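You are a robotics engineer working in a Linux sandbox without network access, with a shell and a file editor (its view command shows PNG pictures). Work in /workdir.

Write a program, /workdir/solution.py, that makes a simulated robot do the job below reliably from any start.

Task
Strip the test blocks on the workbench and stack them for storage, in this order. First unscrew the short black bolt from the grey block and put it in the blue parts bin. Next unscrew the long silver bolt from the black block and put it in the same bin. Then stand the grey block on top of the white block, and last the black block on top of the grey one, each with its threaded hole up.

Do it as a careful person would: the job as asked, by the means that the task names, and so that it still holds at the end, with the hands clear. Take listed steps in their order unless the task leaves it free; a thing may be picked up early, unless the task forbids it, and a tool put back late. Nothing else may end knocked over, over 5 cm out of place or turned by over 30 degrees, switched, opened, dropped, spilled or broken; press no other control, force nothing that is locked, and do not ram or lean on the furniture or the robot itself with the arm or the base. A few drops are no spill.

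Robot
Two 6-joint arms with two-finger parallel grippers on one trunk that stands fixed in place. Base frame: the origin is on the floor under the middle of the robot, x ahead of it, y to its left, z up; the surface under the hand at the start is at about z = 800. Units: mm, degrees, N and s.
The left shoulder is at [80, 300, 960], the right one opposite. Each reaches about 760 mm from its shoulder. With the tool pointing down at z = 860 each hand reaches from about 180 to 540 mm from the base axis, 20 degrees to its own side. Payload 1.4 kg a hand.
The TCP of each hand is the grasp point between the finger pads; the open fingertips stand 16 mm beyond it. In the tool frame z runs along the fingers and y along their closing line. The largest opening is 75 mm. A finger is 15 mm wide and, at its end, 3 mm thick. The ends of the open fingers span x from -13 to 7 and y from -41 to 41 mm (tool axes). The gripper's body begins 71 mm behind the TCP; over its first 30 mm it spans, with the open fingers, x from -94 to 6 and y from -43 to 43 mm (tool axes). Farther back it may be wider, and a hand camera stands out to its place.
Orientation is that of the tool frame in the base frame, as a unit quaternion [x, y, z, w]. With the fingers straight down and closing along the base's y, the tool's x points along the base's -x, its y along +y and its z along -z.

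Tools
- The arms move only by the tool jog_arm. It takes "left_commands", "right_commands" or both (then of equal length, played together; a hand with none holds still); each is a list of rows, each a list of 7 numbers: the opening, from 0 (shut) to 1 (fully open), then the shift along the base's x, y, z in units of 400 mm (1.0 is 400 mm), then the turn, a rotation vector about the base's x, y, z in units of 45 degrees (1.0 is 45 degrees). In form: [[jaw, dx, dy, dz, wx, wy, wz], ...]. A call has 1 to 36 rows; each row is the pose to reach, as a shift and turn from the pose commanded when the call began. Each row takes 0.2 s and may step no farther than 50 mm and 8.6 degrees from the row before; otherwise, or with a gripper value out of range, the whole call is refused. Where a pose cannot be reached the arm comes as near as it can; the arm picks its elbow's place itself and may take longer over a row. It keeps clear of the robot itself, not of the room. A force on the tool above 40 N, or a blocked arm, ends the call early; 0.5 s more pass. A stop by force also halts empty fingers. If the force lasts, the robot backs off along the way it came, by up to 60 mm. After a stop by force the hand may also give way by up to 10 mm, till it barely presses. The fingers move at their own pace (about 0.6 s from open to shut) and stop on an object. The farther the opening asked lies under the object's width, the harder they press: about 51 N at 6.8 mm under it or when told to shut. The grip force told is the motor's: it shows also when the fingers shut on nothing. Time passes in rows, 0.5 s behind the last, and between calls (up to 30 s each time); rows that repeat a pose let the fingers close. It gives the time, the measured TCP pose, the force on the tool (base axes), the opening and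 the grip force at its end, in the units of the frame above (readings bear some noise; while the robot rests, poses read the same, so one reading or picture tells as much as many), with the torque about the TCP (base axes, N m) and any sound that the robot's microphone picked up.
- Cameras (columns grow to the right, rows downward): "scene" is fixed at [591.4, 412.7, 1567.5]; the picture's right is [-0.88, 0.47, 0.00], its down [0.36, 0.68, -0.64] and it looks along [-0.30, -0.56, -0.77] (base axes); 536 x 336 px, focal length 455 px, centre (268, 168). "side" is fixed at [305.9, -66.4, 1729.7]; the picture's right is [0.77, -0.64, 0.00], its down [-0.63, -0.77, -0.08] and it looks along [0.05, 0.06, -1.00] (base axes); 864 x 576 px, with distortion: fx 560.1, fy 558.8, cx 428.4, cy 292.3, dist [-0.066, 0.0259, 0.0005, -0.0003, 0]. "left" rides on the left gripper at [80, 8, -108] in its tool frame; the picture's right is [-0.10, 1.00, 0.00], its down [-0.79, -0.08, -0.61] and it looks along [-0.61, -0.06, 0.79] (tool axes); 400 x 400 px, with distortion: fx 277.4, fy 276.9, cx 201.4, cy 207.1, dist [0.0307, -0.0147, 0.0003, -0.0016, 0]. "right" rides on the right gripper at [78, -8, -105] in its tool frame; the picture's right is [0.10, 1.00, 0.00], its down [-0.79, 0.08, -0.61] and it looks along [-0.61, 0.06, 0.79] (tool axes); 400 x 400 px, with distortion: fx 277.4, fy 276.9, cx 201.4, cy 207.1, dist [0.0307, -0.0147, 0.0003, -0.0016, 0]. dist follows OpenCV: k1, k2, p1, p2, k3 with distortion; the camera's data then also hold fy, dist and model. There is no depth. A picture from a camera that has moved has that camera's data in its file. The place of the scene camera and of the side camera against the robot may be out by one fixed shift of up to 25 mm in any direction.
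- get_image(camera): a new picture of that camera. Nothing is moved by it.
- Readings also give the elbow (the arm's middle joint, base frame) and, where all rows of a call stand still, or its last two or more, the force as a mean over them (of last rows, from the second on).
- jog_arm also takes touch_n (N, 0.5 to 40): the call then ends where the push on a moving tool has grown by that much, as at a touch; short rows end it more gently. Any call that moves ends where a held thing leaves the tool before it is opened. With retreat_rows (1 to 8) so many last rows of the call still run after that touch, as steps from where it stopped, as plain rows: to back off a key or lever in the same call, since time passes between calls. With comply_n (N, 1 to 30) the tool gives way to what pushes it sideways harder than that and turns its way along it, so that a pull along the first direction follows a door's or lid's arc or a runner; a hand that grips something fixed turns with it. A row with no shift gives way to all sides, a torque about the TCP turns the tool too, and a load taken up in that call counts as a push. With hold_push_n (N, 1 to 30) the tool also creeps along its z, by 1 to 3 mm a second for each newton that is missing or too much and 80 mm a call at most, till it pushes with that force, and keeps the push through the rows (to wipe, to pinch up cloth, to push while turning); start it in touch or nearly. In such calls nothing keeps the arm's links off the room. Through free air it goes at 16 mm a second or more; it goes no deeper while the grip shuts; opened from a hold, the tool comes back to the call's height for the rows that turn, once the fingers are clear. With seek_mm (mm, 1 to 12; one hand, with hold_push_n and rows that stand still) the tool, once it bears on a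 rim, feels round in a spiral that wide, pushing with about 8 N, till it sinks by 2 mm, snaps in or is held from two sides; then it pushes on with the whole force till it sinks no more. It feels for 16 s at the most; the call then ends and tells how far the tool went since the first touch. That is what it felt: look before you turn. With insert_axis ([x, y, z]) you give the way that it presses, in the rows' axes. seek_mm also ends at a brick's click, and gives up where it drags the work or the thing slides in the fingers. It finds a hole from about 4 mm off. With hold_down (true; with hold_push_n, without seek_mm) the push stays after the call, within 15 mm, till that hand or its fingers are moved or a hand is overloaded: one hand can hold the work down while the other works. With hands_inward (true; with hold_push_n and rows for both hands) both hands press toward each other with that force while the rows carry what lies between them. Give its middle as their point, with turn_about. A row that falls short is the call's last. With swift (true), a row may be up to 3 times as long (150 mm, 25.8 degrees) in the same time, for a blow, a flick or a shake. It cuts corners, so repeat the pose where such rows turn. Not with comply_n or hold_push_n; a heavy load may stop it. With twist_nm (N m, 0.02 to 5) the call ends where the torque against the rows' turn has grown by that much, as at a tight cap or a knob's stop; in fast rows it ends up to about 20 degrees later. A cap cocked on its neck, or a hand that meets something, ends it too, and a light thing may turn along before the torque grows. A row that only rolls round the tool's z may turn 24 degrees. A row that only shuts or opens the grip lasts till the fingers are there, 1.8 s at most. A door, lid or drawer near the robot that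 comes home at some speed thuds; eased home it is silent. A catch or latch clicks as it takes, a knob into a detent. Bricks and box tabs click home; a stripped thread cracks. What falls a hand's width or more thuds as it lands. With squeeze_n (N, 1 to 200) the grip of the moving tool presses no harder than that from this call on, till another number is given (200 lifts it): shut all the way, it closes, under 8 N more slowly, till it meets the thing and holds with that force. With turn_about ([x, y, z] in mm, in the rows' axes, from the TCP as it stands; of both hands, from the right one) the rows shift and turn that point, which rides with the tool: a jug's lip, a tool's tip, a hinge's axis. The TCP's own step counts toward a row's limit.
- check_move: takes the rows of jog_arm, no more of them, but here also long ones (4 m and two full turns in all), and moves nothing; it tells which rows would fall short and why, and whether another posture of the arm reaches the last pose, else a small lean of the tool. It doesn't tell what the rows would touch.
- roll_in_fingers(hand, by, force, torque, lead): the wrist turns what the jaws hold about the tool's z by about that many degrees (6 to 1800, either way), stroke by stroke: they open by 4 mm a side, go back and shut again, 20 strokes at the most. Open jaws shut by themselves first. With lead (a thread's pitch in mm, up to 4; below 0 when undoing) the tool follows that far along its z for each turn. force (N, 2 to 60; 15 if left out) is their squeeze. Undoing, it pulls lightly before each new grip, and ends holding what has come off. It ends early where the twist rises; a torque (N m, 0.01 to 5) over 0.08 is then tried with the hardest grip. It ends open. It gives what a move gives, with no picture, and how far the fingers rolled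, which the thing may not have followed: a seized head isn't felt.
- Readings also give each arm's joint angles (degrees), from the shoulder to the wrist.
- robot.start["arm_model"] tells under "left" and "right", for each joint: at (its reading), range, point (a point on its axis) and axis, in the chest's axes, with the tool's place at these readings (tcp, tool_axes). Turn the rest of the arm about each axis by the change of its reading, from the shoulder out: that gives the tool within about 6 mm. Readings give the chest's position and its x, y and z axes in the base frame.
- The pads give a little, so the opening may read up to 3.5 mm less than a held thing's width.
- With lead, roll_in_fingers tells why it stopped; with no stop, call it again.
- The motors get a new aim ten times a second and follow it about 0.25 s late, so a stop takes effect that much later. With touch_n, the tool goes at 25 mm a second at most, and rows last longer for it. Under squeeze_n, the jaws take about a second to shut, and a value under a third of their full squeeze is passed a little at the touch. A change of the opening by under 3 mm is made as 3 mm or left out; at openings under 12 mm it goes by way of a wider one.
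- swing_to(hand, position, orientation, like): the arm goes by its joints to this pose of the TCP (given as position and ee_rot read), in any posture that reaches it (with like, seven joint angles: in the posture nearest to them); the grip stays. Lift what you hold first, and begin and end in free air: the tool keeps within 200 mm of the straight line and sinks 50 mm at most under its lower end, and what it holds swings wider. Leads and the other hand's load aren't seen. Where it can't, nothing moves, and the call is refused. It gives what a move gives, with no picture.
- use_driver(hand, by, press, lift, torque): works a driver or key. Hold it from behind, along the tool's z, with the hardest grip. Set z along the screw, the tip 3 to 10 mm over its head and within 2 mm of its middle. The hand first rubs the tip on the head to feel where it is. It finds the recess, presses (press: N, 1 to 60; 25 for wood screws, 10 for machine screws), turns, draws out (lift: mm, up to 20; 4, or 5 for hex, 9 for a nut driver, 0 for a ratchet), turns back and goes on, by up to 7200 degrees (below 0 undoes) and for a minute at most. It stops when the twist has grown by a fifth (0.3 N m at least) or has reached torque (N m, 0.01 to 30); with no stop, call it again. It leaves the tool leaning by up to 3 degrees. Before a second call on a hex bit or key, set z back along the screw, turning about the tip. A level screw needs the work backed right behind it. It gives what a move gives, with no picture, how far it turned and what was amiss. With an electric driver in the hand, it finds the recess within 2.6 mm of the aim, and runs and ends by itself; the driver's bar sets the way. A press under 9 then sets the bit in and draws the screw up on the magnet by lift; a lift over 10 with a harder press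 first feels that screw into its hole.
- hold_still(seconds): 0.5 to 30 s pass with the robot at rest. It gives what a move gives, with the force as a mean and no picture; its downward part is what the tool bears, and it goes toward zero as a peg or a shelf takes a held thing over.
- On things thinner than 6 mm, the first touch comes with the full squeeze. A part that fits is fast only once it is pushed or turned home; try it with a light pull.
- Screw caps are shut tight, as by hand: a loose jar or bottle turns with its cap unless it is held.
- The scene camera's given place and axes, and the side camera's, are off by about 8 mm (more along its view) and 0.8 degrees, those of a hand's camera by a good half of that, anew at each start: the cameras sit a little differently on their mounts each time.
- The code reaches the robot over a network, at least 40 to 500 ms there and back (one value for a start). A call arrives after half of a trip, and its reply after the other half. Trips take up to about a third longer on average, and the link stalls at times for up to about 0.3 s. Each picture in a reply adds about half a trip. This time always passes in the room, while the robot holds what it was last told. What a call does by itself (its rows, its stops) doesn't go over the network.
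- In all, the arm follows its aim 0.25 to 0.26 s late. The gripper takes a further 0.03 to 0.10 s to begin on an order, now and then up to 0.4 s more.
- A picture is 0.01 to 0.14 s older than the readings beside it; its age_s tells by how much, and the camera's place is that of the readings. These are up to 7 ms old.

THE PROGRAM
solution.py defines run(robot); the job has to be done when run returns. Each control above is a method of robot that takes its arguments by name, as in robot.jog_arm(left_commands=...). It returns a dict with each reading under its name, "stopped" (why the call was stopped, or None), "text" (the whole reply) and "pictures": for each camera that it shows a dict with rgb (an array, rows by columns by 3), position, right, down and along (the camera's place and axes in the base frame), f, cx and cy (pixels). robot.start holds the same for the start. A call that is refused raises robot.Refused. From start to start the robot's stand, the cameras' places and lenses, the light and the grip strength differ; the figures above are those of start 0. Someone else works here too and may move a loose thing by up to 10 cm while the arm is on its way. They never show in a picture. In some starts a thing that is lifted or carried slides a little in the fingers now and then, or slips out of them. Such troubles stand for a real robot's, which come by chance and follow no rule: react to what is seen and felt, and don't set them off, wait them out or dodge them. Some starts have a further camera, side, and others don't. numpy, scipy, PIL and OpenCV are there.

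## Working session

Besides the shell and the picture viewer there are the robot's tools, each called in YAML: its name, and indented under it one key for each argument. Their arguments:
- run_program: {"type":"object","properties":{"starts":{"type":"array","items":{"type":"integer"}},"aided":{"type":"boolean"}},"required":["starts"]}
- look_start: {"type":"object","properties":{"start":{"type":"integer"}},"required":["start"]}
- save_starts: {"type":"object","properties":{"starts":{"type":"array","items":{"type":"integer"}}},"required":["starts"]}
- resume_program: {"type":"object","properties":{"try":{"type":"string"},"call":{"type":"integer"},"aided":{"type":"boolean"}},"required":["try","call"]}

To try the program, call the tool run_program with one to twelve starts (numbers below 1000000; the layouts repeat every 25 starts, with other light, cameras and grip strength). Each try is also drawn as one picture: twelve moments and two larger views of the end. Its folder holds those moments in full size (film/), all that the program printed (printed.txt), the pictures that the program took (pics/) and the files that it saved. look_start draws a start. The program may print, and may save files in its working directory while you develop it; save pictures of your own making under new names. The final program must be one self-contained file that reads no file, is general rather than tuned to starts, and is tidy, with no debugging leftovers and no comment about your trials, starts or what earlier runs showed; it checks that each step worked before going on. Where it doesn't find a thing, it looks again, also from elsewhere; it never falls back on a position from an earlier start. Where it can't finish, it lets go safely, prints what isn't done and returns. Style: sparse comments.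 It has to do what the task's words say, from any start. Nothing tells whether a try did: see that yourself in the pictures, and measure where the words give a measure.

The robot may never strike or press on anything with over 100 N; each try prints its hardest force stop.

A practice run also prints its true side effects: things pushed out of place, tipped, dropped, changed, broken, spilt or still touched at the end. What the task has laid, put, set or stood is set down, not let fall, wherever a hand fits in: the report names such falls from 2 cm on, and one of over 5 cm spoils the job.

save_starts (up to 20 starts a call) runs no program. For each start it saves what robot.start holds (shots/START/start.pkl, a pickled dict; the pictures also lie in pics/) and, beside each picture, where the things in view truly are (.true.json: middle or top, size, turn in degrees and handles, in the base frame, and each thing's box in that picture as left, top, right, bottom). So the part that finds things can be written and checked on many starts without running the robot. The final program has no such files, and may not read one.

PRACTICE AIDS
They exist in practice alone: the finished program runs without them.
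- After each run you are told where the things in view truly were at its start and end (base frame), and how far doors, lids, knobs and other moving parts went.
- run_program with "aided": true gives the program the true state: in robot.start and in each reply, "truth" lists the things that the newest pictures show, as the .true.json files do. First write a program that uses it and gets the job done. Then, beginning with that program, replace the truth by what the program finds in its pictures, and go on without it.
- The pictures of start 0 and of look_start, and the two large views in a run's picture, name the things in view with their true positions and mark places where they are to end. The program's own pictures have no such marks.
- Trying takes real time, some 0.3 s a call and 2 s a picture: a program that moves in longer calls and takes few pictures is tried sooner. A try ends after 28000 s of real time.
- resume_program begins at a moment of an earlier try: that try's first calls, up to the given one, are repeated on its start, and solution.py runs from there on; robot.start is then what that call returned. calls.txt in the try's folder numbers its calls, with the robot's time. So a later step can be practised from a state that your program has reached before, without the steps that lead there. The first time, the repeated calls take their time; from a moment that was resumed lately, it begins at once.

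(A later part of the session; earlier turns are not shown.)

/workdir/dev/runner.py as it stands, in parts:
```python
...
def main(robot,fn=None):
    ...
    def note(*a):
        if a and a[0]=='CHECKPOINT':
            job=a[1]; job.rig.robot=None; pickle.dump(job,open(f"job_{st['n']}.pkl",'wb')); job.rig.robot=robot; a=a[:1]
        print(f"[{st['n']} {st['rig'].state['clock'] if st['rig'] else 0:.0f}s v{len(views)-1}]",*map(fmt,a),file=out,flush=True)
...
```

View /workdir/m.png

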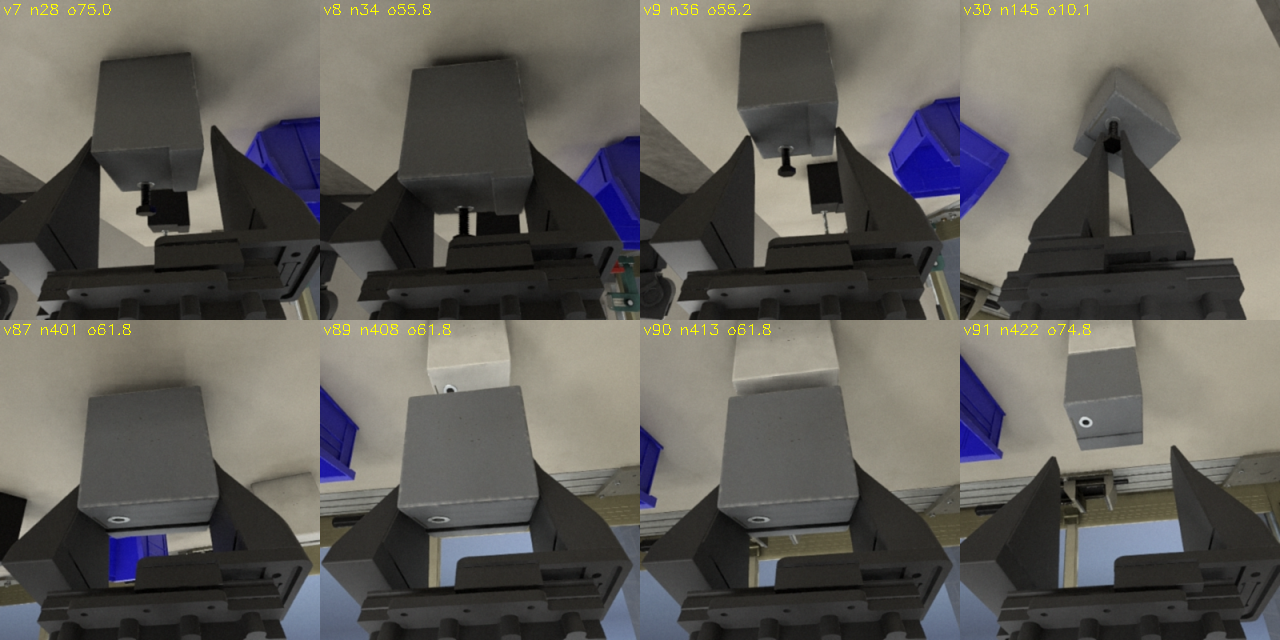

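```bash
cd /workdir; echo /workdir/runs/011_start2/job_15.pkl > dev/resume.txt; cat > solution.py <<'E'
import sys
sys.path.insert(0,'/workdir/dev')
import runner,p_job,p_hand
def fn(robot,job):
    call=p_hand.Rig.call; n=[15]
    def c(self,tool,**kw):
        r=call(self,tool,**kw); n[0]+=1
        if n[0]>=32 and tool!='get_image':
            p_job.note(list(r.keys()) if n[0]==32 else '', r['text'][:100], '...', r['left_opening'], r['left_grip_force'], r['left_position'], r['left_force'],'TRUE')
            if n[0]==35: p_job.note(r['text'])
        if n[0]==35:
            for i in range(4):
                r=call(self,'hold_still',seconds=0.5); p_job.note(r['left_opening'], r['left_grip_force'], r['left_position'], r['left_force'],'TRUE')
            raise SystemExit
        return r
    p_hand.Rig.call=c
    try: p_job.run(robot,job)
    except SystemExit: pass
def run(robot): runner.main(robot,fn)
E
```

```text
(no output)
```

resume_program:
  try: "011_start2"
  call: 15
  aided: true

```text
start 2: the program ran to its end; ended at 53 s after 24 calls; force stops 0; side effects: block grey is still touched; picture: runs/012_start2/film.png
truly, at the start (base frame, mm): test block middle [430.0, 50.0, 834.0], turned -90.0 degrees; short bolt middle [422.0, 32.0, 870.0], turned -90.0 degrees; parts bin middle [589.0, -50.0, 838.0], turned -90.0 degrees; test block middle [430.0, -150.0, 834.0], turned -90.0 degrees; long bolt middle [422.0, -168.0, 880.0], turned -90.0 degrees; test block middle [550.0, 170.0, 834.0], turned -90.0 degrees; dowel pin middle [572.0, -629.0, 831.0], turned -90.0 degrees; dowel pin middle [572.0, -657.0, 831.0], turned -90.0 degrees; dowel pin middle [572.0, -685.0, 831.0], turned -90.0 degrees; pin rack middle [572.0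, -685.0, 811.0], turned -90.0 degrees
truly, at the end (base frame, mm): test block middle [393.0, 73.0, 835.0], turned -88.0 degrees; short bolt middle [384.0, 55.0, 871.0], turned -88.0 degrees; parts bin middle [589.0, -50.0, 838.0], turned -90.0 degrees; test block middle [430.0, -150.0, 834.0], turned -90.0 degrees; long bolt middle [422.0, -168.0, 880.0], turned -90.0 degrees; test block middle [550.0, 170.0, 834.0], turned -90.0 degrees; dowel pin middle [572.0, -629.0, 831.0], turned -90.0 degrees; dowel pin middle [572.0, -657.0, 831.0], turned -90.0 degrees
truly, parts that move: vise release button slides from 0 (shut) to 6 (open) mm: -0 at the start, -0 to -0 on the way, -0 at the end
```

```bash
cd /workdir; grep -A30 "pick grey" runs/012_start2/notes.txt | cut -c1-900;  grep  "^\[32" runs/012_start2/notes.txt | cut -c1-900
```

```text
[32 45s v3] pick grey 55.70 55.80
[33 46s v3]  clock: 46.1
left_position: [420.3, 46.6, 844.3]
left_ee_rot: [0.686, 0.689, -0.187, 0.139]
left_forc ... 55.80 52.80 [420.3, 46.6, 844.3] [5.4, -3.2, -3.7] test[420,56,841]y-90t4 short[414,37,878]y-90t4
[34 46s v4] held [ 2.  -0.7 -0.2] [0.7 0.8 1.8] s 0.67 0.65
[34 46s v4] go left [381.1  73.3 865.9] spare 3.00 0 0
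[35 48s v4] TRUTH test[393,73,835]y-88t3 short[384,55,871]y-88t3
[35 48s v4]  clock: 48.1
left_position: [390.4, 68.6, 881.0]
left_ee_rot: [0.683, 0.686, -0.16, 0.191]
left_force ... 55.40 52.90 [390.4, 68.6, 881.0] [3.4, -2.2, 0.7] test[393,73,835]y-88t3 short[384,55,871]y-88t3
[35 48s v4] clock: 48.1
left_position: [390.4, 68.6, 881.0]
left_ee_rot: [0.683, 0.686, -0.16, 0.191]
left_force: [3.4, -2.2, 0.7]
left_wrist_torque: [0.08, 0.05, -0.1]
left_opening: 55.4
left_grip_force: 52.9
left_joint angles: [30.5, 21.2, 0.0, 102.9, 38.1, 66.8, -55.7]
left_elbow: [160.0, 240.9, 1206.0]
right_position: [304.2, -412.1, 1083.2]
right_ee_rot: [0.209, 0.944, -0.059, 0.249]
right_force: [1.6, 0.1, 1.0]
right_wrist_torque: [0.01, 0.05, -0.04]
right_opening: 75.0
right_grip_force: 0.1
right_joint angles: [-24.3, -14.2, 0.0, 95.1, 69.4, 90.8, 0.5]
right_elbow: [19.0, -282.2, 1215.9]
left joints allow a turn about the tool's z of: [60.0, -180.0]
chest position: [0.3, -0.0, 960.1]
[32 45s v3] ['stopped', 'text', 'clock', 'left_position', 'left_ee_rot', 'left_force', 'left_mean force', 'left_wrist_torque', 'left_opening', 'left_grip_force', 'left_joint angles', 'left_elbow', 'right_position', 'right_ee_rot', 'right_force', 'right_mean force', 'right_wrist_torque', 'right_opening', 'right_grip_force', 'right_joint angles', 'right_elbow', "left joints allow a turn about the tool's z of", 'chest position', 'chest axes', 'truth', 'pictures'] clock: 44.7
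[32 45s v3] pick grey 55.70 55.80
```

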